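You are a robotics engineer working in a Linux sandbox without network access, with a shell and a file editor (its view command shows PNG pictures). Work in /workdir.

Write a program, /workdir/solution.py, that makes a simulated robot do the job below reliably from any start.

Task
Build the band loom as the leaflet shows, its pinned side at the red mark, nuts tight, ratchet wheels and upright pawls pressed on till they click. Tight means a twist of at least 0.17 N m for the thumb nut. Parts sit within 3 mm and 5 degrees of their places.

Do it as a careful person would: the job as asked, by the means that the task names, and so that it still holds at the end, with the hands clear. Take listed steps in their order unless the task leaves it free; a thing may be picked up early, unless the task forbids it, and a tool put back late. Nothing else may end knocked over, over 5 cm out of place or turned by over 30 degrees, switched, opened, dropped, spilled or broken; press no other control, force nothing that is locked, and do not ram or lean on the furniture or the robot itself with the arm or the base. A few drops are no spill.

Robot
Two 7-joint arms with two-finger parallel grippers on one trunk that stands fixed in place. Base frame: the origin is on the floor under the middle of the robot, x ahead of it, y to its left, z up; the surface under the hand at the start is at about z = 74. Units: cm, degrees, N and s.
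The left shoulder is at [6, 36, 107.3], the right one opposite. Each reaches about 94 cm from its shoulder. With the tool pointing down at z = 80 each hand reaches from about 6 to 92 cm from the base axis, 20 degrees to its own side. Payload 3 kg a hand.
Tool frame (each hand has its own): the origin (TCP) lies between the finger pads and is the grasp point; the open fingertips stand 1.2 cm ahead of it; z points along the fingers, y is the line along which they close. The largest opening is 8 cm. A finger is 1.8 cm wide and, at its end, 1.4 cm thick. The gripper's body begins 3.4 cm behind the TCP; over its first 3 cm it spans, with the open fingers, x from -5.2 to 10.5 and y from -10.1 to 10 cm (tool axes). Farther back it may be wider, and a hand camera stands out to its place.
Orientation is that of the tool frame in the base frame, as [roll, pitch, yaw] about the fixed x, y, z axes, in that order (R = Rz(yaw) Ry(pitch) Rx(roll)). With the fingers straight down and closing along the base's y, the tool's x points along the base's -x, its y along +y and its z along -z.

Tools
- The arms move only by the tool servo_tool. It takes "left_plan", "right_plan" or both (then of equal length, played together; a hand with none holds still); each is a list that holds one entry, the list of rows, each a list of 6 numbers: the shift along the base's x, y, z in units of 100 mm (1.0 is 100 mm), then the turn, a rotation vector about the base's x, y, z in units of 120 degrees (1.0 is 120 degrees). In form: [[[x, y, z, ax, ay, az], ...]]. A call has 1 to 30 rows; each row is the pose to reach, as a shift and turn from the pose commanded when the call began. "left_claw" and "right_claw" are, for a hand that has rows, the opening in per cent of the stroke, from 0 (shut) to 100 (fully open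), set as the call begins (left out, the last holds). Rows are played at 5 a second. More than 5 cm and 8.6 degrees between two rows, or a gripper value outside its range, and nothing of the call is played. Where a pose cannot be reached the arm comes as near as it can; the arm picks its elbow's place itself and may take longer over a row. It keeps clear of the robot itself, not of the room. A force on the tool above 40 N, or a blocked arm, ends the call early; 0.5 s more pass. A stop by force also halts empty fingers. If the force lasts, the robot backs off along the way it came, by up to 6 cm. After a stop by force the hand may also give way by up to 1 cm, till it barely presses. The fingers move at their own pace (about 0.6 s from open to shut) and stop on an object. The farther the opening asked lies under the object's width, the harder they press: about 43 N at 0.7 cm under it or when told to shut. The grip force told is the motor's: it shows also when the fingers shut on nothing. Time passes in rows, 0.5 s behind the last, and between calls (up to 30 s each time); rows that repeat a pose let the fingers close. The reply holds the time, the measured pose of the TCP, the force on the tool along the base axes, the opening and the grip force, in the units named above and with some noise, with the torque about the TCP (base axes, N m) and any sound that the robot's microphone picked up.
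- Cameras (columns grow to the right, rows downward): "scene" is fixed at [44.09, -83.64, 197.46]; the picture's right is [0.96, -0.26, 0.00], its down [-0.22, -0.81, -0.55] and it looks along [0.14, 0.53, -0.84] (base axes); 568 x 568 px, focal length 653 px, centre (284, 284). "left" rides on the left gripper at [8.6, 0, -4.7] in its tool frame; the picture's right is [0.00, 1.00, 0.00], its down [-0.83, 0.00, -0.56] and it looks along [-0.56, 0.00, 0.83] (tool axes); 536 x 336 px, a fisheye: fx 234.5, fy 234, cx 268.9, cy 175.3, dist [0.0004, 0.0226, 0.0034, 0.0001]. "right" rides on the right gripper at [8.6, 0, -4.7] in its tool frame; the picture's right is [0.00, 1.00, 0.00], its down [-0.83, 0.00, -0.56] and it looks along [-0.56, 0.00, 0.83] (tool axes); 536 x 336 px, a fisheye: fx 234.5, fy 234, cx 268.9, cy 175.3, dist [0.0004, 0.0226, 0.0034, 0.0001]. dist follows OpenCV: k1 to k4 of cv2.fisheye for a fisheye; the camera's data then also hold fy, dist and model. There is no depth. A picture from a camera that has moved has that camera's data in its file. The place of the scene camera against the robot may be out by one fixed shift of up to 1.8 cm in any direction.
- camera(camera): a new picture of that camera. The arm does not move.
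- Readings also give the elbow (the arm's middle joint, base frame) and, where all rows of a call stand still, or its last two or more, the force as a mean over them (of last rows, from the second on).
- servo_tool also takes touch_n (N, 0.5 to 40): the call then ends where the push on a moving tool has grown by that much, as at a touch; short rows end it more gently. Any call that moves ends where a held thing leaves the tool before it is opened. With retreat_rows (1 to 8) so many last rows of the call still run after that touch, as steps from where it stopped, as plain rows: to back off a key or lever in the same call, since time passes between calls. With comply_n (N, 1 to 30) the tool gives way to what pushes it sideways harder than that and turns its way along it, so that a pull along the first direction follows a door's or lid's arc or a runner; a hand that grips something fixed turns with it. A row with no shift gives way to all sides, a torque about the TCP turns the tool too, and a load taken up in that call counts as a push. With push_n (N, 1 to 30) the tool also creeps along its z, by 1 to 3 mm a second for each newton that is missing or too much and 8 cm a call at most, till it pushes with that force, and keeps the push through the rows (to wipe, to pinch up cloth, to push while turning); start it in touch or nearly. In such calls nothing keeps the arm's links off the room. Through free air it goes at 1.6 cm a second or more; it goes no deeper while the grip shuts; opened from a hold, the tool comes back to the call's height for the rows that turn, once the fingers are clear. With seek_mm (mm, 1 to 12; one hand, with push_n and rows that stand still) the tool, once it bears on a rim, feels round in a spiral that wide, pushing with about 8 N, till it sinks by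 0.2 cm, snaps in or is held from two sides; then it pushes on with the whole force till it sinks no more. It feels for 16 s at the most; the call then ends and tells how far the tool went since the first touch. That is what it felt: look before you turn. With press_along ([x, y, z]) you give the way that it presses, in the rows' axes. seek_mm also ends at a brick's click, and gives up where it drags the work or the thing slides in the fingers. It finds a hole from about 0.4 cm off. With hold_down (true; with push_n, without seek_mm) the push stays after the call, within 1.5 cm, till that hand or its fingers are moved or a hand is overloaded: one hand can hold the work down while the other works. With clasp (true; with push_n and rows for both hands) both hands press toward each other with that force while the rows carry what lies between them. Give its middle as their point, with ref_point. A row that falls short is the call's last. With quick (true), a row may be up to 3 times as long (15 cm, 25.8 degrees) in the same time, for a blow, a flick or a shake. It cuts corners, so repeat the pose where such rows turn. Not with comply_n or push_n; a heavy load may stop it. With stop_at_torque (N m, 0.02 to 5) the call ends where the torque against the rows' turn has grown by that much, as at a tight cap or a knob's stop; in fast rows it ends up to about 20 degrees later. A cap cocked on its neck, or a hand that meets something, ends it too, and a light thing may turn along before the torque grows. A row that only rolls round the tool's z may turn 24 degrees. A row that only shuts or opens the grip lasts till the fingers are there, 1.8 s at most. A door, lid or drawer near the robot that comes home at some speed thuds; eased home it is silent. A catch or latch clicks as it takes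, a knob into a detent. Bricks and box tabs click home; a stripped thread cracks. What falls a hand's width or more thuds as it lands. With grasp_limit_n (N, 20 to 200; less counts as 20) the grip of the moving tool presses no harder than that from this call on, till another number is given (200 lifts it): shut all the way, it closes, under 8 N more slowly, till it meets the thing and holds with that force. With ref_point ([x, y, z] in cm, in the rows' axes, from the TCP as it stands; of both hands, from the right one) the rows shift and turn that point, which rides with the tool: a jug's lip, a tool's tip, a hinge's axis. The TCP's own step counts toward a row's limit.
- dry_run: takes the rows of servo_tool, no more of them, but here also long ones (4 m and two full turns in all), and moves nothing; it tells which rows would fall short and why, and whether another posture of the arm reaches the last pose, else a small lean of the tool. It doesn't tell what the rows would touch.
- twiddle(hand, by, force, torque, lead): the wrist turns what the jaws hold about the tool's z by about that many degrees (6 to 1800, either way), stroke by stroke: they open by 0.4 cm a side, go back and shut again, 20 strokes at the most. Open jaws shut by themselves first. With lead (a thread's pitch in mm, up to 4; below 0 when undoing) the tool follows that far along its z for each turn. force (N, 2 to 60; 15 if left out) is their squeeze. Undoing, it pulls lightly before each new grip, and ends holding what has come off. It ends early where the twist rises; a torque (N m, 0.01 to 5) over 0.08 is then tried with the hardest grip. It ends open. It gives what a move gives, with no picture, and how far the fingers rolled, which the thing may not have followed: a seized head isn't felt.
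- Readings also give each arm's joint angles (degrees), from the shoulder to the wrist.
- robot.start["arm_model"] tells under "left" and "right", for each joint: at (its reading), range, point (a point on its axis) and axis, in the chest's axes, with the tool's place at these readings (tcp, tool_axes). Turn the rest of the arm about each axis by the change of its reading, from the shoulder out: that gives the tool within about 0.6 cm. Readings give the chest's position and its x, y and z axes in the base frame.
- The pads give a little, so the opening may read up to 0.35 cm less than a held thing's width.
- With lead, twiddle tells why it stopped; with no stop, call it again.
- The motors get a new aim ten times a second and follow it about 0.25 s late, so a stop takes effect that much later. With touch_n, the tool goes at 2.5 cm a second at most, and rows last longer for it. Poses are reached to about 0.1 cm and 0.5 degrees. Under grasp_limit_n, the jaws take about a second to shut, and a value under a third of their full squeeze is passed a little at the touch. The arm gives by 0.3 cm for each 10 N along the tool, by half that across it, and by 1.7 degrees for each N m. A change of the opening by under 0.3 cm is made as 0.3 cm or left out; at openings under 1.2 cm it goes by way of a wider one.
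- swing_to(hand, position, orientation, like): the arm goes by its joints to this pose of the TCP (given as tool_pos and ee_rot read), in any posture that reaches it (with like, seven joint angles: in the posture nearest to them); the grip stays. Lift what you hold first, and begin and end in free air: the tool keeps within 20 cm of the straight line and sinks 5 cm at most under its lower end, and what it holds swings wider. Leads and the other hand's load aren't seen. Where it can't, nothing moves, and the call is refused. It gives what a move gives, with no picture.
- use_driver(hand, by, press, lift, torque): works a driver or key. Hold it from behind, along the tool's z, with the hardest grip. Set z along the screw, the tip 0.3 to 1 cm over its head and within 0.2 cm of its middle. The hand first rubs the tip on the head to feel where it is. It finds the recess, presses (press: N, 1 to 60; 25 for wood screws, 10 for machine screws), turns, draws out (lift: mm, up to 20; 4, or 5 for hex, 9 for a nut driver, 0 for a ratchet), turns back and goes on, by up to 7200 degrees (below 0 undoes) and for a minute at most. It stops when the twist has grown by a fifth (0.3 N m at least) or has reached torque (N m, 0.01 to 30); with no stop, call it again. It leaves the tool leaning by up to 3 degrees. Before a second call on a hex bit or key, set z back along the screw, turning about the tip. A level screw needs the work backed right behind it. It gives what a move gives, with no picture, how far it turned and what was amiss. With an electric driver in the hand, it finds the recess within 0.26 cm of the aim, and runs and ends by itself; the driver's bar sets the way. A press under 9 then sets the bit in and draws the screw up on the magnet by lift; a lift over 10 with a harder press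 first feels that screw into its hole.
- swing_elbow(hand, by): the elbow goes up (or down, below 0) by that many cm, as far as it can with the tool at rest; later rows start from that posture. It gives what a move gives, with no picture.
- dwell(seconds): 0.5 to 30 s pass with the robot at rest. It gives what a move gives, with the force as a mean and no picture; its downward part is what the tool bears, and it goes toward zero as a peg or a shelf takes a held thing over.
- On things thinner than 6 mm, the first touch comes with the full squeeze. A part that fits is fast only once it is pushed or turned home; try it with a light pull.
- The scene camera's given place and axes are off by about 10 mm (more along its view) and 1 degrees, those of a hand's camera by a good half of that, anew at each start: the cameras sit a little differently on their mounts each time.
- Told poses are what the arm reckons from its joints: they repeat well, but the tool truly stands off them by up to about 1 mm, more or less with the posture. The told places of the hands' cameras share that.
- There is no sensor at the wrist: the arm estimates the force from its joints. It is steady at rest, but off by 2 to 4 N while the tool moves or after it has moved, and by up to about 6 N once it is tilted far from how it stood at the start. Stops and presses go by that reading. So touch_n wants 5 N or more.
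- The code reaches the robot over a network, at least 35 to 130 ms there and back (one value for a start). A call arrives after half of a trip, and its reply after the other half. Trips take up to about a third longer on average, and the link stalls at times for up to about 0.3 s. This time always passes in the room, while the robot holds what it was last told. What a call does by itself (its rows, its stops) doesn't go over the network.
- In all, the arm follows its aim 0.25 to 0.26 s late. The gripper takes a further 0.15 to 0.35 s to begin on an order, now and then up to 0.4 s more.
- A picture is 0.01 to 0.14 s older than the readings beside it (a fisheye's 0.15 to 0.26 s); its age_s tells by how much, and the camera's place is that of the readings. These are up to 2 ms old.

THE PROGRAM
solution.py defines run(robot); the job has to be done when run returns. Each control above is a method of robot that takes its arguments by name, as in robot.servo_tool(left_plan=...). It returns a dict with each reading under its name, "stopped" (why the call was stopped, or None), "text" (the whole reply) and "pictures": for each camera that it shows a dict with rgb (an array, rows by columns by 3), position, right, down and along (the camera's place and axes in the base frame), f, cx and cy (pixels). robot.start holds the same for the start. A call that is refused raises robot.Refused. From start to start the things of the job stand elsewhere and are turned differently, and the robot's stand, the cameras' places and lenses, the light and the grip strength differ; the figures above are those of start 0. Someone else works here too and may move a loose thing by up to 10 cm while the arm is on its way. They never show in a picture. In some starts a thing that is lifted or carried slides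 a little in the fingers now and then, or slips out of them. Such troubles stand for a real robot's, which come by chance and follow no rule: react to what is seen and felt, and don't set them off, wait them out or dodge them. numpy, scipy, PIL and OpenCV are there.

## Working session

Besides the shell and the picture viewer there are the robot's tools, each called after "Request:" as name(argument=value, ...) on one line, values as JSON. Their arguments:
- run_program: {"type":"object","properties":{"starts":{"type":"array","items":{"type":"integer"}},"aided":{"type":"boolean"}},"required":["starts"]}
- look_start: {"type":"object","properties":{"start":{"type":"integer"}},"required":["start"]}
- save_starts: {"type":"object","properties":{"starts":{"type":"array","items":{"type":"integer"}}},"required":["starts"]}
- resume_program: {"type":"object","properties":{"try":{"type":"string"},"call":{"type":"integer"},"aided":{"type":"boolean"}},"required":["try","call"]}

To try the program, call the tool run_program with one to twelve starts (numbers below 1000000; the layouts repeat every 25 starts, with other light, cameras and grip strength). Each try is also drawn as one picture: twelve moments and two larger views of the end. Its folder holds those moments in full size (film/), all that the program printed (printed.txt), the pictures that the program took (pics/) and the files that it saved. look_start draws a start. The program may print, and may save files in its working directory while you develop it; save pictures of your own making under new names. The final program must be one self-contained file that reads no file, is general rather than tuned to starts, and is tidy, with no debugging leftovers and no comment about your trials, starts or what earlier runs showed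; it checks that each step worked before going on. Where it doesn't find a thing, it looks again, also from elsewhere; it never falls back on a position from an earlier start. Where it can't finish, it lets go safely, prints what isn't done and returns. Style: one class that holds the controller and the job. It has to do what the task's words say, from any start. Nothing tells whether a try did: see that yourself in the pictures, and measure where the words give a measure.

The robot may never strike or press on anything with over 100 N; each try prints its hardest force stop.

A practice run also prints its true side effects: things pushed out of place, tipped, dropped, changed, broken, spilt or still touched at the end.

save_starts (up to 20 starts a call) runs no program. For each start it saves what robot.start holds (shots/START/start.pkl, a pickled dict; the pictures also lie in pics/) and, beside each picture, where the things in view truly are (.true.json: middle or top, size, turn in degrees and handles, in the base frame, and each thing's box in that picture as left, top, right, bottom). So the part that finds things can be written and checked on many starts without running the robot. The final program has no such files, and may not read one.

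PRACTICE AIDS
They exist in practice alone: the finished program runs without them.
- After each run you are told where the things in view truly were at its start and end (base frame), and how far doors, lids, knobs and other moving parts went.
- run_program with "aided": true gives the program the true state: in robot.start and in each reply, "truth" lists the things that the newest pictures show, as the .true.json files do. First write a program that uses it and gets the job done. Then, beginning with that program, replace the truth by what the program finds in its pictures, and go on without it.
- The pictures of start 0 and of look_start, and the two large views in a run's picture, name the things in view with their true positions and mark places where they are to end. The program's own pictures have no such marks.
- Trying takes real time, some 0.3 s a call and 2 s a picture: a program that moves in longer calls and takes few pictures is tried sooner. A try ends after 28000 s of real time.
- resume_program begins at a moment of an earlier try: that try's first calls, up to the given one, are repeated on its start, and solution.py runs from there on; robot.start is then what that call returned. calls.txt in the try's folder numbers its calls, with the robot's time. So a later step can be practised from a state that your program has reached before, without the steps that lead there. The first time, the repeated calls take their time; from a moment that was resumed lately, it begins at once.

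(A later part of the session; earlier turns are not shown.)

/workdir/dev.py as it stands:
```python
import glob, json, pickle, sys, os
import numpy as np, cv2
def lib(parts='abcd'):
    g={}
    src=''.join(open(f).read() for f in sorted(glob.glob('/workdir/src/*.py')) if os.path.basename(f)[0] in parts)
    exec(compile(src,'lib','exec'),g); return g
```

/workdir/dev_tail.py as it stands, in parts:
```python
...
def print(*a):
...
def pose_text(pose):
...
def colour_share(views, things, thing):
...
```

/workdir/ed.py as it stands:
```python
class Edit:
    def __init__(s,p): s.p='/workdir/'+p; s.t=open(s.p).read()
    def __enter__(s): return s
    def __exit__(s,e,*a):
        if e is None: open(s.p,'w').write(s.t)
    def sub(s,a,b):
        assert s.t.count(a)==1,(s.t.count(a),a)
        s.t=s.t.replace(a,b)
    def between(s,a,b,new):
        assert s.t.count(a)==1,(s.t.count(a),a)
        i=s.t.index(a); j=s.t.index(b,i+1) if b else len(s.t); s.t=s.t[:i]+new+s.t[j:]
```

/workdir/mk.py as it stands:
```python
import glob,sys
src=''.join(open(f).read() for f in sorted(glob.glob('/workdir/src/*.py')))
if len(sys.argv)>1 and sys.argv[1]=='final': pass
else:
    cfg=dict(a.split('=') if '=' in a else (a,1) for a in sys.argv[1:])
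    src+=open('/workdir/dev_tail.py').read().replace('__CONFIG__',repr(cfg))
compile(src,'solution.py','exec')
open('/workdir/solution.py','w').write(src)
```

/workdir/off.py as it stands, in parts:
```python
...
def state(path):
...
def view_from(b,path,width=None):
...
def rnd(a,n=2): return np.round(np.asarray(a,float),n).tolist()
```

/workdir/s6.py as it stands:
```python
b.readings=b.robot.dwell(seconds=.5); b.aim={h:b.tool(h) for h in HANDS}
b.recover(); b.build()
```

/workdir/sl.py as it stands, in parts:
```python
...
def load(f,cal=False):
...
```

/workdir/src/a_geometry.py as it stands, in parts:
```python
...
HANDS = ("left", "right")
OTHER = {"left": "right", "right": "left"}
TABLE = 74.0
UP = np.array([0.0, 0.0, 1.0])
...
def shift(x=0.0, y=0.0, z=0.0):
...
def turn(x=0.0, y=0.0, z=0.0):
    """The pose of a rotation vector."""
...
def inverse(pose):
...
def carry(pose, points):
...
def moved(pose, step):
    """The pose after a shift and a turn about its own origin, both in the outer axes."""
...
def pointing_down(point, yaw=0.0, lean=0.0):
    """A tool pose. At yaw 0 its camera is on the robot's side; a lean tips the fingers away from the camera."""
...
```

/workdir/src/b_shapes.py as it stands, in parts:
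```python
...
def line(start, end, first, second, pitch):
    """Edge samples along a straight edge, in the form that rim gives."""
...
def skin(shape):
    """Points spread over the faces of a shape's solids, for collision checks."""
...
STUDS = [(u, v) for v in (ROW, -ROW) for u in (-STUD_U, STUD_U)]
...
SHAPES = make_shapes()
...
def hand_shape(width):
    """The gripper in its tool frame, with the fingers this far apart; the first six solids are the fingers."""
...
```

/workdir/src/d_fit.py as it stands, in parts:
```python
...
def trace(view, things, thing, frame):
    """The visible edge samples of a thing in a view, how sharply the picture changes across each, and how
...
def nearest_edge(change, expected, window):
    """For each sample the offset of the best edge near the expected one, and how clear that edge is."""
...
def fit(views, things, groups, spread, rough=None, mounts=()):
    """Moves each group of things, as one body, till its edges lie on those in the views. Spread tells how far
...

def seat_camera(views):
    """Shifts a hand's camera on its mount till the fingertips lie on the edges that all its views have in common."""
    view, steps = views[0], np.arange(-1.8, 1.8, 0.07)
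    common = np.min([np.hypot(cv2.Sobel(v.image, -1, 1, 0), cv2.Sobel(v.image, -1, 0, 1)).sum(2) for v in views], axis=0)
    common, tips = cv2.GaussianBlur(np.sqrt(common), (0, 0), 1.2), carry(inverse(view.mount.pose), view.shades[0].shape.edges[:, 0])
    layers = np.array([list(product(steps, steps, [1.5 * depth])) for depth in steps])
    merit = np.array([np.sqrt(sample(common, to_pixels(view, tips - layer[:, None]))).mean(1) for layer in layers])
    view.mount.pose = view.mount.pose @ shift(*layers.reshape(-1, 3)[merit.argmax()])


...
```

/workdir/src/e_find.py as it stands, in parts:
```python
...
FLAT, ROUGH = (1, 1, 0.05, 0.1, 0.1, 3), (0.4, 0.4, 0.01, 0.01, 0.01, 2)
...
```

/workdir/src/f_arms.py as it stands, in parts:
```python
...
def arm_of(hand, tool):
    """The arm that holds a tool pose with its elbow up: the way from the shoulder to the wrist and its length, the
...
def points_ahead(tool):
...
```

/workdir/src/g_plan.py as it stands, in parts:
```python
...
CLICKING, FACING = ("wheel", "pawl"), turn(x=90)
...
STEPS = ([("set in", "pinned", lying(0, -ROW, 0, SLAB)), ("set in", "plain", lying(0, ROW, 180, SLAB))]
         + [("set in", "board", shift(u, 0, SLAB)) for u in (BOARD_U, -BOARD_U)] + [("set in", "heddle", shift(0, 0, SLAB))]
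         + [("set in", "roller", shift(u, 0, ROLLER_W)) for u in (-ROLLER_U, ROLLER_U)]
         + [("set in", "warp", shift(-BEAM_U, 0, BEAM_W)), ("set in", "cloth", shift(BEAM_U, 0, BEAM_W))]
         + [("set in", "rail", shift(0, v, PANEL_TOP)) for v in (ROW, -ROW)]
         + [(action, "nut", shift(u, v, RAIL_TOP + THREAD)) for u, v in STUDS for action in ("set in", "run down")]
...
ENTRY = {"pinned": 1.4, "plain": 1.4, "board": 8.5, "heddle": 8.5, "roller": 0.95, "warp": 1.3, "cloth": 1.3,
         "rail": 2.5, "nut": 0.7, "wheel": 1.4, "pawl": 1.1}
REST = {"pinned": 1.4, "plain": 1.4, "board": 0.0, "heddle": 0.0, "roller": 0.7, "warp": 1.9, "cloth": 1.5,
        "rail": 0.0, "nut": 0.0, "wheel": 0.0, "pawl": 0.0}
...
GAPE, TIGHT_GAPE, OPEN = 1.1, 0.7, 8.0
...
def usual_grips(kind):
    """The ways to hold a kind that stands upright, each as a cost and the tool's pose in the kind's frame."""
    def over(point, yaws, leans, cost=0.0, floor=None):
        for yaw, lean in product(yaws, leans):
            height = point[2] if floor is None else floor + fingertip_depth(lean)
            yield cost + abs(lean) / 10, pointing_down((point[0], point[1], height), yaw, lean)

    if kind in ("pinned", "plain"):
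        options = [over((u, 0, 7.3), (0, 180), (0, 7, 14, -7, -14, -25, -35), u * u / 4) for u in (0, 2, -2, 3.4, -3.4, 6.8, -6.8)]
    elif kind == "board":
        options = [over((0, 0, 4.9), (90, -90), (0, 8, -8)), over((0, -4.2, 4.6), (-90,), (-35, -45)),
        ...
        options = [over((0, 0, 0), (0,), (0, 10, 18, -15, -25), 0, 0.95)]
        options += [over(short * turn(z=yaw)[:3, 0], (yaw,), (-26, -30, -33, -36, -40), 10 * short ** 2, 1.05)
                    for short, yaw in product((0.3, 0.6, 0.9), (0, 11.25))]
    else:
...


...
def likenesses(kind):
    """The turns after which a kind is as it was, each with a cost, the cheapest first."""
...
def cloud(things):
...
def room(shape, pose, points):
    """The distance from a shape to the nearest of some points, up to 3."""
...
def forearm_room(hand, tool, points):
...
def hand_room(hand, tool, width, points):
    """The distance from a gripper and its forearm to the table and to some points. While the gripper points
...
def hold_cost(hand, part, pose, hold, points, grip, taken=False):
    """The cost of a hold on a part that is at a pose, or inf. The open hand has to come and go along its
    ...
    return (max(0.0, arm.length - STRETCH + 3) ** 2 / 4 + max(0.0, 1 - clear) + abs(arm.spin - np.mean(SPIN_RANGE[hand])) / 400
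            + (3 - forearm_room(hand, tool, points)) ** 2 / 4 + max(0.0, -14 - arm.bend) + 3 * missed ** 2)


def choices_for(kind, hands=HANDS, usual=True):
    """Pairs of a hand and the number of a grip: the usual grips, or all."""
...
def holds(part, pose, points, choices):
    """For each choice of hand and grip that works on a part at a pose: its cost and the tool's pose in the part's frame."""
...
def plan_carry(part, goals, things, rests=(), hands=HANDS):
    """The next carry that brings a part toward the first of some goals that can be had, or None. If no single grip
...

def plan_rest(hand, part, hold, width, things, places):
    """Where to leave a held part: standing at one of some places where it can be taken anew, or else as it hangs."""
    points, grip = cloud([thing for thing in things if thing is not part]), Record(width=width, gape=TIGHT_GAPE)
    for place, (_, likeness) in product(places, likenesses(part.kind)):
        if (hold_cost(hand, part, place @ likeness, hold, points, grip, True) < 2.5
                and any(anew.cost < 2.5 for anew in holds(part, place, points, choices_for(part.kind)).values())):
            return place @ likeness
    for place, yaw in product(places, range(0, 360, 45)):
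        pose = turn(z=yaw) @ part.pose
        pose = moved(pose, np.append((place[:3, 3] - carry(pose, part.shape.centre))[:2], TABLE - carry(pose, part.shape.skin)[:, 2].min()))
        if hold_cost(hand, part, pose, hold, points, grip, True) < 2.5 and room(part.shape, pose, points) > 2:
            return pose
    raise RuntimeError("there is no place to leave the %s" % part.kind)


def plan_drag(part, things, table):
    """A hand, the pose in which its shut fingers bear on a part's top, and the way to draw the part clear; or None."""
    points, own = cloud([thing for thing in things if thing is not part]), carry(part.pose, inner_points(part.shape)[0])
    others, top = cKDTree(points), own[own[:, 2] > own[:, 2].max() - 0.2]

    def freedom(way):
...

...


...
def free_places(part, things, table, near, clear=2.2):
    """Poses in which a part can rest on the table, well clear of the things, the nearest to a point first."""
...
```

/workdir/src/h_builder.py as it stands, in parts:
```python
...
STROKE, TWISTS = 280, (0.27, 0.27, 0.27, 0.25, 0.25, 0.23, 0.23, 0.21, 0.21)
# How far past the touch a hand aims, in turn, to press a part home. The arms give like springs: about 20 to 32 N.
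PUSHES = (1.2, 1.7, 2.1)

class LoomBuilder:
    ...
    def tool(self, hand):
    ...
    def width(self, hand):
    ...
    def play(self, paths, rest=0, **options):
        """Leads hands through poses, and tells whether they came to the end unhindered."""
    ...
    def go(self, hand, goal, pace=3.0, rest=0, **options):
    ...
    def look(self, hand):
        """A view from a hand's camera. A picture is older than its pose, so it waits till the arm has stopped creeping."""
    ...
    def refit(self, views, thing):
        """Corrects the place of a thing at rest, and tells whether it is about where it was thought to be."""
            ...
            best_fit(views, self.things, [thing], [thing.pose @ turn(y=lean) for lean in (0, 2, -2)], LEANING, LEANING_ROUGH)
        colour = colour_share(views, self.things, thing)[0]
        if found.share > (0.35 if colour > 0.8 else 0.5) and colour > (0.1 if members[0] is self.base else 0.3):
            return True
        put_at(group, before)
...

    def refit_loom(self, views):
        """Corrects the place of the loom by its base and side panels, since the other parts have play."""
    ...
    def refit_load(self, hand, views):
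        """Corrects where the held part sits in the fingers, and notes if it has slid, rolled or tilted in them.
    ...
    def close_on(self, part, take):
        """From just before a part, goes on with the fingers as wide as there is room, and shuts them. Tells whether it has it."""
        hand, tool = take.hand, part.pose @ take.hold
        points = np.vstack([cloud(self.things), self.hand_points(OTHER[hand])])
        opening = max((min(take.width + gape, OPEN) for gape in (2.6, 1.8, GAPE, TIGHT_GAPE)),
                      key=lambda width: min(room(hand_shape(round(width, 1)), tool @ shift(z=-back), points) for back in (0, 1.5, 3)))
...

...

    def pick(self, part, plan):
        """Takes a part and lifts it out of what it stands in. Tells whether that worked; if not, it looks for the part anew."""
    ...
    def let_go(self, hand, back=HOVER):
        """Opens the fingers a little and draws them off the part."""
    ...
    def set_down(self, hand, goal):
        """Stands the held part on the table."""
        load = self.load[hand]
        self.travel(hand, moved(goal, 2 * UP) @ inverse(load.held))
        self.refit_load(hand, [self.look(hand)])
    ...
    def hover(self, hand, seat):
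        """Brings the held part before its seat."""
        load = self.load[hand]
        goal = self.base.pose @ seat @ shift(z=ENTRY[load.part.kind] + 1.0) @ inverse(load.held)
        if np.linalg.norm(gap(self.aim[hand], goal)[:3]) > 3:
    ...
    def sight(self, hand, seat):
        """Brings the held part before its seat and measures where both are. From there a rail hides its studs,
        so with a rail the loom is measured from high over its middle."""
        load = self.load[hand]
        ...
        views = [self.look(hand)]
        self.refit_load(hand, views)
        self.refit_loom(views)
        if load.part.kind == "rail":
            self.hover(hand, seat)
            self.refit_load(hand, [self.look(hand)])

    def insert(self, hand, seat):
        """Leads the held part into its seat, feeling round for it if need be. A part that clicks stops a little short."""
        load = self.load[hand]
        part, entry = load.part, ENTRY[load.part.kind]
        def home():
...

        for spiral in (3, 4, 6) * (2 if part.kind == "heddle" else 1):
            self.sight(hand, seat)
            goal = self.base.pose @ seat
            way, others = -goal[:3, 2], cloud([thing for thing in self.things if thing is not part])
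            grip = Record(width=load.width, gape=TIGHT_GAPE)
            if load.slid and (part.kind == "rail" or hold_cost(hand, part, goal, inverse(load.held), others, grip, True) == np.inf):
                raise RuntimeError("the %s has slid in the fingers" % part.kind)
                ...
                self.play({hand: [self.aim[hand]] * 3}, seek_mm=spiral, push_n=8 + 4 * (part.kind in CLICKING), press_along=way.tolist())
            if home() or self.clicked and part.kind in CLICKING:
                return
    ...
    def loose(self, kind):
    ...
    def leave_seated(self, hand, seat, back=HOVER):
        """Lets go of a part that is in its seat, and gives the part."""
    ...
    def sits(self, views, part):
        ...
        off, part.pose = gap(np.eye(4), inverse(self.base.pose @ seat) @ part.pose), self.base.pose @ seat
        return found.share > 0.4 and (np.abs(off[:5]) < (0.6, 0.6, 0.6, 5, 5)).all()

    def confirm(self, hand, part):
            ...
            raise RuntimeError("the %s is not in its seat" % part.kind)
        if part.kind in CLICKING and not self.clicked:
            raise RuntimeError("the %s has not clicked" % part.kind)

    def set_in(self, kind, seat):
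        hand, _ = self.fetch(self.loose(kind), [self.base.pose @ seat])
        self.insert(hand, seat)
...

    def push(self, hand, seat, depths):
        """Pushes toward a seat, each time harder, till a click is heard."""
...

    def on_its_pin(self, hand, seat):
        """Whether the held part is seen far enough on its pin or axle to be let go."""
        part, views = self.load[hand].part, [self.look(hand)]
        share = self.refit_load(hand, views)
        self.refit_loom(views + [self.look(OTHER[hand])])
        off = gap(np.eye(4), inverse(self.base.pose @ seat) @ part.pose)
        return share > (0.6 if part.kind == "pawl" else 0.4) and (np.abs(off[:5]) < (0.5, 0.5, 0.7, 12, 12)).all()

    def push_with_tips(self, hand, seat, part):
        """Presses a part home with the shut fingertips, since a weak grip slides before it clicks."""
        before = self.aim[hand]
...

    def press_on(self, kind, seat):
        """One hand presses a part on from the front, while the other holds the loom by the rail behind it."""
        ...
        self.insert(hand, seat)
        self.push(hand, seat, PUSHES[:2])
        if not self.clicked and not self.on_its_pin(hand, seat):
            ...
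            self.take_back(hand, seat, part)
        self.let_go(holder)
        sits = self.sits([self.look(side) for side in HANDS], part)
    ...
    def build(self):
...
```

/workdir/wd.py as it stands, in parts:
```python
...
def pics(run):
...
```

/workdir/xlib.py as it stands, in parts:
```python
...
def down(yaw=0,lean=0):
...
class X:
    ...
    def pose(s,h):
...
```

View /workdir/v/t.png

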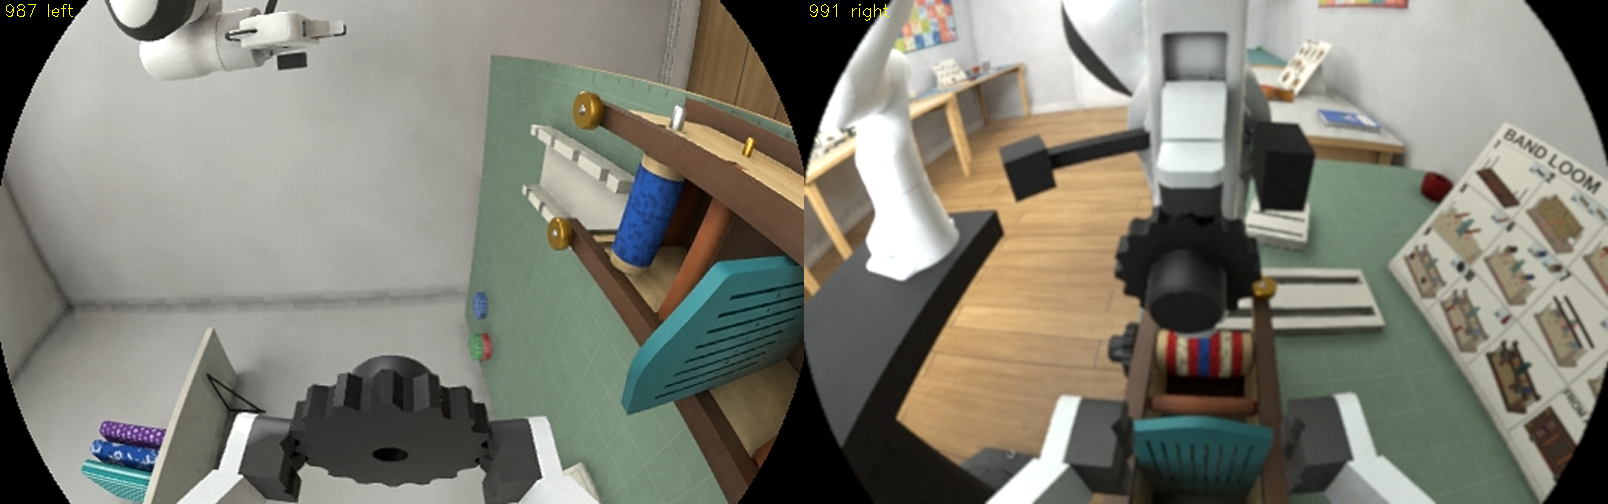

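```bash
cd /workdir && ./lg.sh 042_start301 886 926 200 full | grep -v "hardest\|lined"; sed -n '898,899p;910,911p' runs/042_start301/calls.txt | tr '\n' ';'
```

```text
   #891 swing_elbow {'hand': 'left', 'by': 20} stop=- l p[75.04, -0.05, 85.63] F[0.0, -0.9, -1.2] w3.54
   #892 swing_elbow {'hand': 'left', 'by': 20} stop=- l p[75.04, -0.05, 85.62] F[-0.1, -0.8, -1.2] w3.54
   #895 best90 of 3 (wheel) share 0.87 n164 step [0.12, -0.19, 0.0, -0.01, 0.01, -0.21]
   #895 colour wheel 0.96 n220
   #899 closed True w2.31 grip 26 off [0.11, -0.02, -0.0] q[19, 70, 15, 52, -17, 58, -11]
   #901 swing_elbow {'hand': 'left', 'by': 20} stop=- l p[75.2, -0.26, 78.65] F[-0.8, -0.2, -2.4] w2.31
   #903 swing_to {'hand': 'left', 'position': [74.0, 14.0, 104.0],  stop=- l p[74.0, 13.95, 103.97] F[-2.8, -1.9, 4.1] w2.31
   #907 best91 of 1 (base) share 0.77 n788 step [-0.18, -0.28, 0.03, -0.17, -0.04, -1.59]
   #907 colour rail 0.74 n253
   #911 closed True w1.43 grip 26 off [-0.01, -0.09, -0.11] q[28, 32, -2, 105, 2, 42, -61]
   #913 held wheel [0.53, -0.03, -0.26, 0.59, -6.83, -9.92] SLID share 0.36
   #913 fit92 base share 0.82 n414 step [0.06, -0.11, -0.05, -0.02, 0.02, -0.04]
   #918 servo_tool {'touch_n': 7} stop=row 5 (left hand): the force on the tool changed by as much l p[50.09, -9.87, 82.9] F[-3.7, -2.7, 3.2] w2.24
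   #919 servo_tool {'seek_mm': 3, 'push_n': 12} stop=row 3 (left hand): it sank and bears again, or is held from l p[51.45, -9.99, 82.93] F[-3.7, -2.9, 3.6] w2.24
   #919 TEXT the left tool went since the first touch: [1.34, -0.09, 0.06]  | row 3 (left hand): it sank and bears again, or is held from two sides; the commanded pose is now the measured one
   #923 held wheel [-0.41, -0.09, 2.44, -1.89, -5.36, 11.47] SLID share 0.58
   #925 fit93 base share 0.66 n339 step [0.15, 0.46, 0.02, 0.01, 0.01, 1.6]
   #925 on pin False [-0.21, -0.44, -1.93, -4.63, -1.27, -11.45]
Mishap: the wheel is not on its pin.
== rec925: call 925 t=1902 cpu=155
898 1838.0 s servo_tool;899 1839.2 s servo_tool;910 1866.2 s servo_tool;911 1867.3 s servo_tool;
```

```bash
cd /workdir && python3 - <<'E'
from ed import *
with Edit('src/d_fit.py') as e:
    e.sub('''def seat_camera(views):''','''def fit_ends(views, things, rail):
    """The pose along a rail's own line in which its ends and holes show best, and the share of them that is found
    there. Its long edges fit anywhere on that line."""
    tries, start = [(0.0, rail.pose)], rail.pose
    for rail.pose in [start @ shift(x=step) for step in np.arange(-11, 11, 0.12)]:
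        traces = [t for t in (trace(view, things, rail, rail.pose) for view in views) if t]
        if traces:
            weight = np.concatenate([t.weight * t.by_thing[:, 0] ** 2 for t in traces])
            found, clear = nearest_edge(np.vstack([t.change for t in traces]), 0 * weight, 2.5)
            tries.append((clear * np.maximum(0, 1 - (found / 2.5) ** 2) @ weight / (weight.sum() + 400), rail.pose))
    rail.pose = start
    return max(tries, key=lambda entry: entry[0])


def seat_camera(views):''')
E
cat > re_.py <<'E'
from wd import *
import time
for s in (300,301,303,307,309,311,314,316,318,320,322):
    run='042_start%d'%s; m=pics(run)
    for k in (9,10):
        st,c=pickle.load(open('runs/%s/ck_%02d.pkl'%(run,k),'rb')); b=state(run+'/ck_%02d.pkl'%k)
        cs=[x for x in m if x>c][:2]; vs=[view_from(b,m[x],2.6) for x in cs]
        rail=min(b.loose('rail'),key=lambda t:abs((inverse(t.pose)@vs[1].tool)[1,3])); p0=rail.pose.copy(); out=[]
        for d in (0,3.05,-4.2):
            rail.pose=p0@shift(x=d); ok=b.refit(vs,rail); t=time.time(); sh,p=fit_ends(vs,b.things,rail); t=time.time()-t; rail.pose=p
            fit(vs,b.things,[[rail]],FLAT)
            out.append('%s%.2f(%.2f>%.2f)'%('' if ok else '!',sh,(inverse(p0)@p)[0,3],(inverse(p0)@rail.pose)[0,3]))
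        print(s,k,*out,'%.1fs'%t)
E
python3 re_.py
```

```text
300 9 0.79(-0.01>-0.06) 0.89(-0.08>-0.06) 0.77(-0.01>-0.07) 1.1s
300 10 0.82(-0.07>-0.11) 0.81(-0.05>-0.11) 0.80(-0.07>-0.11) 1.1s
301 9 0.71(-0.01>-0.05) 0.61(0.00>-0.05) 0.87(-0.03>-0.05) 1.0s
301 10 0.82(0.25>0.20) 0.82(0.23>0.19) 0.83(0.27>0.20) 1.1s
303 9 0.82(0.08>0.04) 0.92(0.02>0.04) 0.83(0.08>0.04) 1.2s
303 10 0.82(0.06>0.03) 0.89(0.04>0.03) 0.89(-0.03>0.02) 1.2s
307 9 0.82(0.08>0.04) 0.86(0.07>0.04) 0.85(0.01>0.04) 1.1s
307 10 0.81(0.03>-0.01) 0.88(-0.01>-0.01) 0.81(-0.05>-0.01) 1.1s
309 9 0.88(0.11>0.06) 0.86(0.06>0.07) 0.90(0.07>0.06) 1.1s
309 10 0.81(0.30>0.27) 0.91(0.27>0.26) 0.70(0.20>0.25) 1.1s
311 9 0.83(-0.01>-0.05) 0.90(-0.06>-0.05) 0.82(-0.08>-0.05) 1.1s
311 10 0.83(-0.05>-0.09) 0.90(-0.07>-0.09) 0.80(-0.13>-0.09) 1.1s
314 9 0.75(0.04>0.00) 0.90(-0.00>0.00) 0.80(0.03>0.01) 1.1s
314 10 0.82(0.02>-0.02) 0.87(-0.00>-0.02) 0.84(-0.05>-0.02) 1.1s
316 9 0.70(-6.56>-6.56) 0.70(-6.56>-6.56) 0.70(-6.50>-6.56) 1.0s
316 10 0.80(-0.05>-0.09) 0.92(-0.10>-0.09) 0.74(-0.04>-0.09) 1.1s
318 9 0.77(0.05>0.01) 0.86(0.03>0.01) 0.79(0.04>0.01) 1.1s
318 10 0.85(0.18>0.17) 0.90(0.16>0.16) 0.88(0.17>0.17) 1.1s
320 9 0.81(0.05>0.01) 0.77(0.06>0.01) 0.91(0.02>0.01) 1.2s
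320 10 0.88(0.16>0.13) 0.79(0.17>0.13) 0.83(0.07>0.13) 1.2s
322 9 0.82(-0.03>-0.05) 0.89(-0.06>-0.05) 0.85(-0.05>-0.05) 1.1s
322 10 0.90(-0.71>-0.68) 0.69(-0.76>-0.68) 0.65(-0.65>-0.67) 1.1s
```

```bash
cd /workdir && python3 - <<'E'
from ed import *
with Edit('src/d_fit.py') as e:
    e.between('def fit_ends(','def seat_camera(','''def fit_ends(views, things, rail):
    """Shifts a rail along itself till its ends and holes lie on edges, since its sides fit anywhere on its line.
    Tells whether they were found."""
    tries = [(0.55, rail.pose)]
    for rail.pose in [rail.pose @ shift(x=step) for step in np.arange(-1.8, 1.8, 0.06)]:
        traces = [t for t in (trace(view, things, rail, rail.pose) for view in views) if t]
        if traces:
            weight = np.concatenate([t.weight * t.by_thing[:, 0] ** 2 for t in traces])
            found, clear = nearest_edge(np.vstack([t.change for t in traces]), 0 * weight, 2.5)
            tries.append((clear * np.maximum(0, 1 - (found / 2.5) ** 2) @ weight / (weight.sum() + 400), rail.pose))
    share, rail.pose = max(tries, key=lambda entry: entry[0])
    return share > tries[0][0]


''')
with Edit('src/g_plan.py') as e:
    e.between('def plan_rest(','def plan_drag(','''def plan_rest(hand, part, hold, width, things, places):
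    """Where to leave a held part: standing at one of some places where it can be taken anew, or else lying on the
    lowest side that the hold allows, or else as it hangs from fingers that point down."""
    shape, points, grip = part.shape, cloud([thing for thing in things if thing is not part]), Record(width=width, gape=TIGHT_GAPE)
    for place, (_, likeness) in product(places, likenesses(part.kind)):
        if (hold_cost(hand, part, place @ likeness, hold, points, grip, True) < 2.5
                and any(anew.cost < 2.5 for anew in holds(part, place, points, choices_for(part.kind)).values())):
            return place @ likeness
    sides = [turn(*quarter) for quarter in Rotation.create_group("O").as_rotvec(degrees=True)]
    sides.sort(key=lambda side: np.ptp(carry(side, shape.skin)[:, 2]) - side[2, 2] / 10)
    for side in [side for side in sides if (side @ hold)[2, 2] < -0.65] + [pointing_down((0, 0, 0)) @ inverse(hold)]:
        for place, yaw in product(places[::5], range(0, 360, 45)):
            pose = turn(z=yaw) @ side
            pose = moved(pose, np.append((place[:3, 3] - carry(pose, shape.centre))[:2], TABLE - carry(pose, shape.skin)[:, 2].min()))
            if room(shape, pose, points) > 2.9 and hold_cost(hand, part, pose, hold, points, grip, True) < 2.5:
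                return pose
    raise RuntimeError("there is no place to leave the %s" % part.kind)


''')
    e.sub('''(-26, -30, -33, -36, -40), 10 * short ** 2, 1.05)
                    for short, yaw in product((0.3, 0.6, 0.9), (0, 11.25))]''','''(-26, -30, -33, -36, -40), 5 * short ** 2, 1.05)
                    for short, yaw in product((0.3, 0.6, 0.9, 1.15), (0, 11.25))]''')
    e.sub("(3 - forearm_room(hand, tool, points)) ** 2 / 4","(3 - forearm_room(hand, tool, points)) ** 2")
with Edit('src/h_builder.py') as e:
    e.sub("The arms give like springs: about 20 to 32 N.\nPUSHES = (1.2, 1.7, 2.1)","The arms give like springs: about 19 to 32 N.\nPUSHES = (1.2, 1.7, 2.1, 2.5)")
    e.sub('''        colour = colour_share(views, self.things, thing)[0]
        if found.share > (0.35 if colour > 0.8 else 0.5) and colour > (0.1 if members[0] is self.base else 0.3):
''','''        whole = members[0].kind != "rail" or fit_ends(views, self.things, thing) or thing.astray
        colour = colour_share(views, self.things, thing)[0]
        if whole and found.share > (0.35 if colour > 0.8 else 0.5) and colour > (0.1 if members[0] is self.base else 0.3):
''')
    e.sub('''shift(z=ENTRY[load.part.kind] + 1.0) @''','''shift(z=ENTRY[load.part.kind] + (2.2 if load.part.kind in CLICKING else 1.0)) @''')
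    e.sub('''        """Brings the held part before its seat and measures where both are. From there a rail hides its studs,
        so with a rail the loom is measured from high over its middle."""''','''        """Brings the held part before its seat and measures where both are. From there a rail hides its studs,
        so with a rail the loom is measured from high over its middle. Gives the share of the part's edges that were found."""''')
    e.sub('''        self.refit_load(hand, views)
        self.refit_loom(views)
        if load.part.kind == "rail":
            self.hover(hand, seat)
            self.refit_load(hand, [self.look(hand)])
''','''        share = self.refit_load(hand, views)
        self.refit_loom(views)
        if load.part.kind == "rail":
            self.hover(hand, seat)
            share = self.refit_load(hand, [self.look(hand)])
        return share
''')
    e.sub('''        """Leads the held part into its seat, feeling round for it if need be. A part that clicks stops a little short."""''',
          '''        """Leads the held part into its seat, feeling round for it if need be. A part that clicks stops a little short.
        A rail that misses a stud tilts in the fingers, so it is looked at."""''')
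    e.sub('''        for spiral in (3, 4, 6) * (2 if part.kind == "heddle" else 1):
            self.sight(hand, seat)
''','''        def level():
            self.refit_load(hand, [self.look(hand)])
            ends = carry(inverse(self.base.pose @ seat) @ part.pose, [(u, 0, 0) for u, _ in STUDS])
            return (np.abs(ends[:, 1:]) < 0.8).all()

        for spiral in (3, 4, 6) * (2 if part.kind == "heddle" else 1):
            share = self.sight(hand, seat)
''')
    e.sub('''if load.slid and (part.kind == "rail" or hold_cost''','''if load.slid and (part.kind == "rail" or share < 0.45
                              or hold_cost''')
    e.sub('''            if home() or self.clicked and part.kind in CLICKING:''','''            if home() and (part.kind != "rail" or level()) or self.clicked and part.kind in CLICKING:''')
    e.sub('''        return found.share > 0.4 and (np.abs(off[:5]) < (0.6, 0.6, 0.6, 5, 5)).all()
''','''        coloured = colour_share(views, self.things, part)[0] > (0.65 if part.kind == "pawl" else 0.25)
        return coloured and found.share > 0.4 and (np.abs(off[:5]) < (0.6, 0.6, 0.6, 5, 5)).all()
''')
    e.sub('''        if part.kind in CLICKING and not self.clicked:
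            raise RuntimeError("the %s has not clicked" % part.kind)

    def set_in''','''
    def set_in''')
    e.between('    def push(self, hand, seat, depths):','    def press_on(','''    def push(self, hand, seat):
        """Pushes the held part toward its seat, each time harder, till a click is heard. A pawl's two faces look alike,
        but it clicks only one way round: one that goes home in silence counts as turned over."""
        load, start, way = self.load[hand], self.aim[hand], -(self.base.pose @ seat)[:3, 2]
        for depth in PUSHES:
            if self.clicked or not self.play({hand: [moved(start, way * depth * share) for share in (0.4, 0.8, 1, 1, 1, 1, 0.5, 0.1)]}):
                break
        if not self.clicked:
            self.refit_load(hand, [self.look(hand)])
            if load.part.kind == "pawl" and (inverse(self.base.pose @ seat) @ load.part.pose)[2, 3] < 0.3:
                load.held = load.held @ shift(z=load.part.shape.high[2]) @ turn(x=180)
            raise RuntimeError("the %s has not clicked" % load.part.kind)

''')
    e.between('        self.push(hand, seat, PUSHES[:2])','        self.let_go(holder)','''        self.push(hand, seat)
        part = self.leave_seated(hand, seat, 3.0)
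''')
with Edit('dev_tail.py') as e:
    e.between('    def on_its_pin(','    def pick(','')
E
cat > s9.py <<'E'
_sf=b.set_fingers
def sf(self,w,*h):
    if w==0 and b.load[OTHER[h[0]]] and not points_ahead(b.aim[OTHER[h[0]]]):
        for k in HANDS: b.robot.camera(camera=k)
        print('tools',pose_text(b.tool('left')),pose_text(b.tool('right')),'part',pose_text(b.load[OTHER[h[0]]].part.pose))
    _sf(w,*h); print('fingers',w,b.width(h[0]))
b.__class__.set_fingers=sf
b.build()
E
python3 mk.py from=042_start301/ck_26.pkl script=s9.py until=27
```

```text
(no output)
```

Request:
resume_program(try="042_start301", call=943)

```text
start 301: the program ran to its end; ended at 2149 s after 92 calls; force stops 0; side effects: none; picture: runs/045_start301/film.png
truly, at the start (base frame, cm): loom base middle [75.5, -0.5, 80.5], turned -88.0 degrees; pinned side panel middle [72.7, 20.2, 79.3], turned 0.0 degrees; plain side panel middle [72.8, 26.7, 79.3], turned 180.0 degrees; end board middle [74.5, 46.9, 76.9], turned -106.0 degrees; end board middle [73.2, 42.4, 76.9], turned -106.0 degrees; rigid heddle middle [71.8, 37.6, 82.2], turned -106.0 degrees; warp beam middle [66.6, -24.1, 76.9], turned -90.0 degrees; guide roller middle [67.2, -36.1, 76.9], turned -90.0 degrees; top rail middle [58.2, -1.5, 74.6], turned 87.0 degrees; cloth beam middle [66.6, -30.1, 76.9], turned -90.0 degrees; guide roller middle [67.1, -41.1, 76.9], turned -90.0 degrees; top rail middle [65.1, -2.9, 74.6], turned 89.0 degrees; ratchet wheel middle [91.9, -14.9, 75.1], turned -157.0 degrees; pawl middle [59.7, 40.0, 74.6], turned -131.0 degrees; ratchet wheel middle [93.0, -36.2, 75.1], turned 39.0 degrees; pawl middle [56.9, 49.9, 74.6], turned -157.0 degrees
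truly, at the end (base frame, cm): loom base middle [60.4, -0.9, 80.5], turned -92.0 degrees; pinned side panel middle [55.2, -0.8, 79.5], turned -92.0 degrees; plain side panel middle [65.2, -1.1, 79.5], turned 88.0 degrees; end board middle [60.8, 11.2, 78.5], turned -91.0 degrees; end board middle [60.1, -13.1, 78.5], turned 88.0 degrees; rigid heddle middle [60.5, -0.9, 83.8], turned -92.0 degrees; warp beam middle [60.0, 8.8, 83.7], turned -91.0 degrees; guide roller middle [60.4, -5.7, 83.9], turned -92.0 degrees; top rail middle [55.7, -0.9, 85.1], turned 88.0 degrees; cloth beam middle [59.5, -10.7, 83.7], turned -92.0 degrees; guide roller middle [60.6, 3.8, 83.9], turned 88.0 degrees; top rail middle [65.2, -1.0, 85.1], turned 89.0 degrees; ratchet wheel middle [53.3, -10.5, 83.7], turned -92.0 degrees; pawl middle [59.7, 40.0, 74.6], turned -131.0 degrees; ratchet wheel middle [53.9, 9.0, 83.7], turned -91.0 degrees; pawl middle [56.9, 49.9, 74.6], turned -157.0 degrees
```

```bash
cd /workdir; ./lg.sh 045_start301 975 1040 190 full | grep -v "hardest\|colour\|swing"; ls runs/045_start301/pics | wc -l
```

```text
   #975 best1 of 3 (wheel) share 0.91 n160 step [-0.14, -0.07, -0.08, 0.01, -0.04, -0.75]
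   #977 lined up in 1: miss [-0.0, -0.01, -0.04, -0.04, -0.3, -0.26] aim [0.0, 0.0, 0.0]
fingers 0 4.64
   #979 closed True w4.64 grip 26 off [0.03, 0.03, -0.03] q[21, 68, 9, 54, -10, 58, -117]
   TAKE OVER wheel [60.0, 0.84, 100.07] rpy [-95.0, -0.0, 180.0]
   #984 held wheel [-0.05, -0.02, -0.05, -0.07, -0.17, 0.41] share 0.90
   #988 fit2 (wheel) share 0.67 n120 step [0.25, 0.32, -0.14, 0.42, 0.48, -0.2]
   #991 lined up in 2: miss [-0.01, 0.01, -0.07, 0.35, 0.18, 0.12] aim [-0.42, 0.1, 0.12]
tools [59.93, 1.48, 100.1] rpy [-94.9, -0.1, -180.0] [59.82, -1.18, 99.59] rpy [177.6, -84.2, 91.8] part [59.77, 1.13, 99.78] rpy [-94.6, 0.1, 179.5]
fingers 0 2.29
   #995 closed True w2.29 grip 26 off [0.13, -0.13, 0.03] q[11, 23, 6, 118, 98, 72, 38]
fingers 5.799999999999999 5.79
   #1005 best3 of 1 (base) share 0.81 n622 step [-0.11, -0.13, 0.08, 0.04, -0.08, 0.08]
   #1007 lined up in 1: miss [0.0, 0.01, 0.0, 0.08, -0.01, 0.06] aim [0.0, 0.0, 0.0]
fingers 0 1.43
   #1009 closed True w1.43 grip 26 off [-0.01, -0.02, -0.0] q[15, 50, 29, 79, -27, 56, -42]
   #1011 held wheel [0.11, -0.07, -0.18, 1.31, 0.17, 6.76] SLID share 0.65
   #1011 fit4 base share 0.76 n417 step [-0.09, -0.02, -0.02, -0.01, 0.02, -0.04]
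   #1014 lined up in 3: miss [-0.01, 0.0, -0.04, 0.07, -0.15, -0.17] aim [0.04, 0.08, -0.01]
   #1015 servo_tool {'touch_n': 7} stop=row 5 (right hand): the force on the tool changed by as muc r p[50.64, -10.42, 83.75] F[-1.3, 0.0, 1.3] w2.29
   #1016 servo_tool {'seek_mm': 3, 'push_n': 12} stop=row 3 (right hand): it sank and bears again, or is held fro r p[52.03, -10.43, 83.51] F[-2.4, -1.4, 2.0] w2.29
   #1016 TEXT the right tool went since the first touch: [1.37, -0.02, -0.23]  | row 3 (right hand): it sank and bears again, or is held from two sides; the commanded pose is now the measure
   #1017 TEXT heard: snap
   seated wheel off [-0.03, -0.21, -0.42, -0.44, 0.36, 0.18]
fingers 3.47 3.48
fingers 2.6300000000000003 2.64
   #1025 fit5 base share 0.62 n456 step [-0.03, 0.25, 0.0, 0.01, 0.01, 0.85]
   #1025 fit6 wheel share 0.51 n123 step [-0.0, -0.12, 0.1, 1.58, 1.4, -0.01]
   #1025 sits wheel True
fingers 3.8400000000000003 3.85
== 27: call 1035 t=2149 cpu=25
34
```

```bash
cd /workdir && python3 - <<'E'
import glob,os,cv2,numpy as np
fs=sorted(glob.glob('runs/045_start301/pics/*.png'),key=lambda f:int(os.path.basename(f).split('_')[0]))
print([os.path.basename(f) for f in fs])
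ims=[cv2.resize(cv2.imread(f)[130:336,130:410],None,fx=2.5,fy=2.5,interpolation=cv2.INTER_CUBIC) for f in fs[-6:-4]]
cv2.imwrite('v/t.png',np.clip(np.hstack(ims)*1.4,0,255).astype(np.uint8))
E
```

```text
['1007_right.png', '1010_right.png', '1015_left.png', '1018_left.png', '1022_left.png', '1026_left.png', '1029_left.png', '1032_left.png', '1039_left.png', '1048_left.png', '1053_right.png', '1058_left.png', '1059_right.png', '1070_left.png', '1076_right.png', '1088_left.png', '1090_right.png']
```

View /workdir/v/t.png

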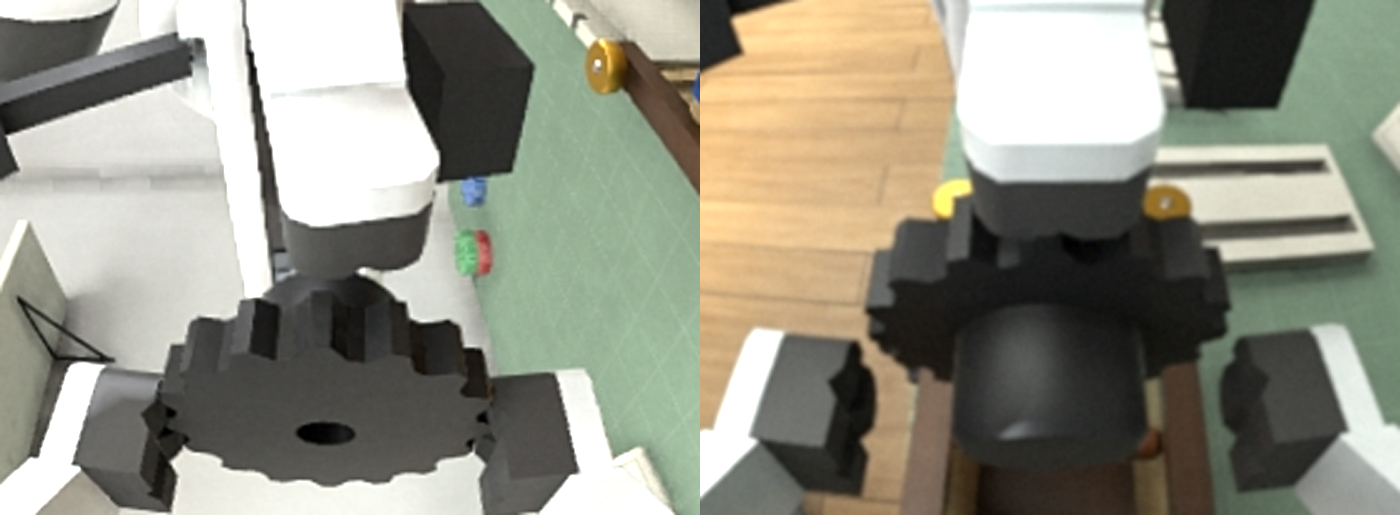

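```bash
cd /workdir && python3 - <<'E'
from ed import *
with Edit('src/h_builder.py') as e:
    e.sub('''        """From just before a part, goes on with the fingers as wide as there is room, and shuts them. Tells whether it has it."""
        hand, tool = take.hand, part.pose @ take.hold
''','''        """From just before a part, goes on with the fingers as wide as there is room, but within a wheel's rim,
        and shuts them. Tells whether it has it."""
        hand, tool, widest = take.hand, part.pose @ take.hold, 1.8 if part.kind == "wheel" else 2.6
''')
    e.sub("for gape in (2.6, 1.8, GAPE, TIGHT_GAPE))","for gape in (widest, 1.8, GAPE, TIGHT_GAPE))")
E
python3 - <<'E'
from off import *
import time
for f in ('042_start305/ck_rec302.pkl','042_start301/ck_rec999.pkl'):
    b=state(f); hand=[h for h in HANDS if b.load[h]][0]; part=b.load[hand].part; hold=inverse(b.load[hand].held); t=time.time()
    places = list(islice(free_places(part, b.things, b.table, b.base.pose[:2, 3] + (10, 0), 3.5), 200))
    r=plan_rest(hand,part,hold,b.width(hand),b.things,places); print(part.kind,rnd(r[:3,3]),rnd(r[2,:3]),rnd((r@hold)[:3,2]),'%.1fs'%(time.time()-t))
b=state('042_start301/ck_25.pkl')
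w=[t for t in b.things if t.kind=='wheel' and t.pose[1,3]>-20][0]; pts=cloud([t for t in b.things if t is not w])
p=plan_carry(w,[b.base.pose@STEPS[26][2]],b.things,free_places(w,b.things,b.table,np.array([68,0])))
T=w.pose@p.take.hold; print(rnd(T[:3,3]),rnd(T[:3,2]),forearm_room('right',T,pts),arm_of('right',T).length,p.take.cost)
E
grep "^== 25" runs/042_start301/log.txt; grep "^== 2[78]\|^== rec" runs/042_start314/log.txt | head
```

```text
board [75.0, -8.5, 74.4] [1.0, 0.0, -0.0] [0.3, 0.0, -0.95] 0.2s
wheel [75.0, 0.0, 76.3] [0.0, 0.0, -1.0] [-0.01, -0.0, -1.0] 0.1s
[91.26, -15.06, 76.55] [0.53, 0.13, -0.84] 0.9950112729750487 71.49426400855496 9.753883505537823
== 25: call 773 t=1561 cpu=98
== 27: call 820 t=1650 cpu=106
== 28: call 859 t=1726 cpu=108
== rec868: call 868 t=1746 cpu=108
== 28: call 892 t=1796 cpu=115
== rec936: call 936 t=1877 cpu=117
== 28: call 947 t=1903 cpu=117
== rec953: call 953 t=1912 cpu=118
== rec1012: call 1012 t=2022 cpu=130
== 28: call 1073 t=2135 cpu=141
== rec1073: call 1073 t=2135 cpu=153
```

```bash
cd /workdir && python3 mk.py from=042_start314/ck_rec868.pkl script=s6.py
```

```text
(no output)
```

Request:
resume_program(try="042_start314", call=868)

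```text
start 314: the program ran to its end; ended at 1905 s after 61 calls; force stops 0; side effects: wr loom pawl1 is still touched; picture: runs/046_start314/film.png
truly, at the start (base frame, cm): loom base middle [73.0, -6.1, 80.5], turned -94.0 degrees; pinned side panel middle [77.6, 16.8, 79.3], turned -5.0 degrees; plain side panel middle [78.1, 23.3, 79.3], turned 175.0 degrees; end board middle [84.0, 40.5, 76.9], turned -91.0 degrees; end board middle [83.9, 35.8, 76.9], turned -91.0 degrees; rigid heddle middle [83.8, 30.8, 82.2], turned -91.0 degrees; warp beam middle [69.2, -30.0, 76.9], turned -83.0 degrees; guide roller middle [71.3, -41.9, 76.9], turned -83.0 degrees; top rail middle [55.4, -3.8, 74.6], turned -88.0 degrees; cloth beam middle [69.9, -36.0, 76.9], turned -83.0 degrees; guide roller middle [71.9, -46.8, 76.9], turned -83.0 degrees; top rail middle [60.8, -5.2, 74.6], turned -91.0 degrees; ratchet wheel middle [89.1, -26.5, 75.1], turned -164.0 degrees; pawl middle [57.9, 34.0, 74.6], turned 46.0 degrees; ratchet wheel middle [88.3, -36.4, 75.1], turned -173.0 degrees; pawl middle [57.5, 27.5, 74.6], turned -60.0 degrees
truly, at the end (base frame, cm): loom base middle [59.7, -2.4, 80.5], turned -92.0 degrees; pinned side panel middle [54.4, -2.2, 79.5], turned -92.0 degrees; plain side panel middle [64.4, -2.6, 79.5], turned 88.0 degrees; end board middle [59.2, -14.6, 78.5], turned 88.0 degrees; rigid heddle middle [59.7, -2.4, 83.8], turned -92.0 degrees; warp beam middle [59.4, 7.3, 83.7], turned -92.0 degrees; guide roller middle [59.5, -7.2, 83.9], turned -92.0 degrees; top rail middle [64.4, -2.6, 85.1], turned -92.0 degrees; cloth beam middle [58.7, -12.2, 83.7], turned -93.0 degrees; guide roller middle [59.9, 2.4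, 83.9], turned 88.0 degrees; top rail middle [54.9, -2.3, 85.1], turned -92.0 degrees; ratchet wheel middle [52.6, -11.9, 83.7], turned 87.0 degrees; pawl middle [53.8, 4.5, 81.9], turned -92.0 degrees; ratchet wheel middle [53.3, 7.6, 83.7], turned 88.0 degrees; pawl middle [70.0, 30.0, 104.4], turned -90.0 degrees; thumb nut middle [55.5, 12.8, 86.3], turned 11.0 degrees
#922 Mishap: the pawl has not clicked.
#929 Mishap: there is no place to leave the pawl.
#929 Mishap: there is no place to leave the pawl.
#929 Mishap: there is no place to leave the pawl.
#929 Mishap: there is no place to leave the pawl.
#929 Mishap: there is no place to leave the pawl.
#929 Mishap: there is no place to leave the pawl.
#929 Mishap: there is no place to leave the pawl.
#929 Not done: press on pawl.
```

```bash
cd /workdir && ./lg.sh 046_start314 905 929 190 | grep -v lined | head -20; python3 - <<'E'
from off import *
import time
b=state('046_start314/ck_end.pkl'); hand=[h for h in HANDS if b.load[h]][0]; part=b.load[hand].part; hold=inverse(b.load[hand].held); t=time.time()
print(rnd(hold),b.width(hand))
places = list(islice(free_places(part, b.things, b.table, b.base.pose[:2, 3] + (10, 0), 3.5), 200))
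pts=cloud([t for t in b.things if t is not part])
pose=places[0]@shift(z=1.2)@turn(x=180); T=pose@hold
print(len(places),rnd(T[:3,3]),hand_room(hand,T,2.4,pts),carry(T,hand_shape(2.4).skin)[:,2].min())
E
```

```text
   #912 closed True w1.43 grip 41 off [0.01, -0.03, -0.05] q[14, 32, 11, 106, -9, 42, -58]
   #914 held pawl [-0.04, 0.01, 0.03, 0.0, 0.03, -0.3] share 0.92
   #922 held pawl [0.09, 0.04, -0.36, -0.01, -0.37, 0.06] share 0.94
Mishap: the pawl has not clicked.
== rec922: call 922 t=1862 cpu=36
   #929 swing_to {'hand': 'left', 'position': [72.0, 30.0, 105.0],  stop=- l p[71.97, 29.99, 105.0] F[1.0, 0.7, -0.1] w1.69
Mishap: there is no place to leave the pawl.
== rec929: call 929 t=1904 cpu=38
Mishap: there is no place to leave the pawl.
== rec929: call 929 t=1904 cpu=39
Mishap: there is no place to leave the pawl.
== rec929: call 929 t=1904 cpu=40
Mishap: there is no place to leave the pawl.
== rec929: call 929 t=1904 cpu=41
Mishap: there is no place to leave the pawl.
Mishap: there is no place to leave the pawl.
Mishap: there is no place to leave the pawl.
Not done: press on pawl.
== end: call 929 t=1904 cpu=45
[[1.0, -0.0, 0.01, -0.53], [0.0, 1.0, -0.0, -0.05], [-0.01, 0.0, 1.0, 0.04], [0.0, 0.0, 0.0, 1.0]] 1.69
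200 [71.47, -2.95, 75.16] -0.5304174981039367 73.95155114994853
```

```bash
cd /workdir && python3 - <<'E'
from ed import *
with Edit('src/g_plan.py') as e:
    e.sub('''        for place, yaw in product(places[::5], range(0, 360, 45)):
            pose = turn(z=yaw) @ side
            pose = moved(pose, np.append((place[:3, 3] - carry(pose, shape.centre))[:2], TABLE - carry(pose, shape.skin)[:, 2].min()))
''','''        lowest = min(carry(side, shape.skin)[:, 2].min(), (side @ hold)[2, 3] - 1.7)
        for place, yaw in product(places[::5], range(0, 360, 45)):
            pose = turn(z=yaw) @ side
            pose = moved(pose, np.append((place[:3, 3] - carry(pose, shape.centre))[:2], TABLE - lowest))
''')
with Edit('src/h_builder.py') as e:
    e.sub('''        """Stands the held part on the table."""
        load = self.load[hand]
''','''        """Lowers the held part till it or the fingertips touch the table, and lets go."""
        load = self.load[hand]
        goal = moved(goal, UP * (TABLE - carry(goal, load.part.shape.skin)[:, 2].min()))
''')
E
python3 - <<'E'
from off import *
for k in REST: print(k, round(SHAPES[k].skin[:,2].min()+REST[k],2),end='; ')
E
python3 mk.py from=046_start314/ck_rec929.pkl script=s6.py
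```

```text
pinned 0.0; plain 0.0; board 0.0; heddle 0.0; roller 0.0; warp -0.0; cloth -0.02; rail 0.0; nut 0.0; wheel 0.0; pawl 0.0; 
```

Request:
resume_program(try="046_start314", call=929)

```text
start 314: the program ran to its end; ended at 1912 s after 2 calls; force stops 0; side effects: none; picture: runs/047_start314/film.png
truly, at the start (base frame, cm): loom base middle [73.0, -6.1, 80.5], turned -94.0 degrees; pinned side panel middle [77.6, 16.8, 79.3], turned -5.0 degrees; plain side panel middle [78.1, 23.3, 79.3], turned 175.0 degrees; end board middle [84.0, 40.5, 76.9], turned -91.0 degrees; end board middle [83.9, 35.8, 76.9], turned -91.0 degrees; rigid heddle middle [83.8, 30.8, 82.2], turned -91.0 degrees; warp beam middle [69.2, -30.0, 76.9], turned -83.0 degrees; guide roller middle [71.3, -41.9, 76.9], turned -83.0 degrees; top rail middle [55.4, -3.8, 74.6], turned -88.0 degrees; cloth beam middle [69.9, -36.0, 76.9], turned -83.0 degrees; guide roller middle [71.9, -46.8, 76.9], turned -83.0 degrees; top rail middle [60.8, -5.2, 74.6], turned -91.0 degrees; ratchet wheel middle [89.1, -26.5, 75.1], turned -164.0 degrees; pawl middle [57.9, 34.0, 74.6], turned 46.0 degrees; ratchet wheel middle [88.3, -36.4, 75.1], turned -173.0 degrees; pawl middle [57.5, 27.5, 74.6], turned -60.0 degrees
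truly, at the end (base frame, cm): loom base middle [59.9, -2.7, 80.5], turned -91.0 degrees; pinned side panel middle [54.7, -2.6, 79.5], turned -91.0 degrees; plain side panel middle [64.7, -2.8, 79.5], turned 89.0 degrees; end board middle [59.7, -14.9, 78.5], turned 89.0 degrees; end board middle [60.2, 9.5, 78.5], turned 89.0 degrees; rigid heddle middle [60.0, -2.7, 83.8], turned -91.0 degrees; warp beam middle [59.6, 7.0, 83.7], turned -91.0 degrees; guide roller middle [59.8, -7.5, 83.9], turned -91.0 degrees; top rail middle [64.6, -2.8, 85.1], turned -91.0 degrees; cloth beam middle [59.1, -12.5, 83.7], turned -92.0 degrees; guide roller middle [60.1, 2.1, 83.9], turned 89.0 degrees; top rail middle [55.2, -2.6, 85.1], turned -91.0 degrees; ratchet wheel middle [53.0, -12.3, 83.7], turned 88.0 degrees; pawl middle [54.0, 4.1, 81.9], turned -91.0 degrees; ratchet wheel middle [53.4, 7.2, 83.7], turned 89.0 degrees; pawl middle [56.3, 46.1, 74.6], turned 113.0 degrees
FAILED 28 RuntimeError: the pawl slipped from the fingers
```

```bash
cd /workdir && python3 mk.py from=042_start314/ck_rec868.pkl script=s6.py
```

```text
(no output)
```

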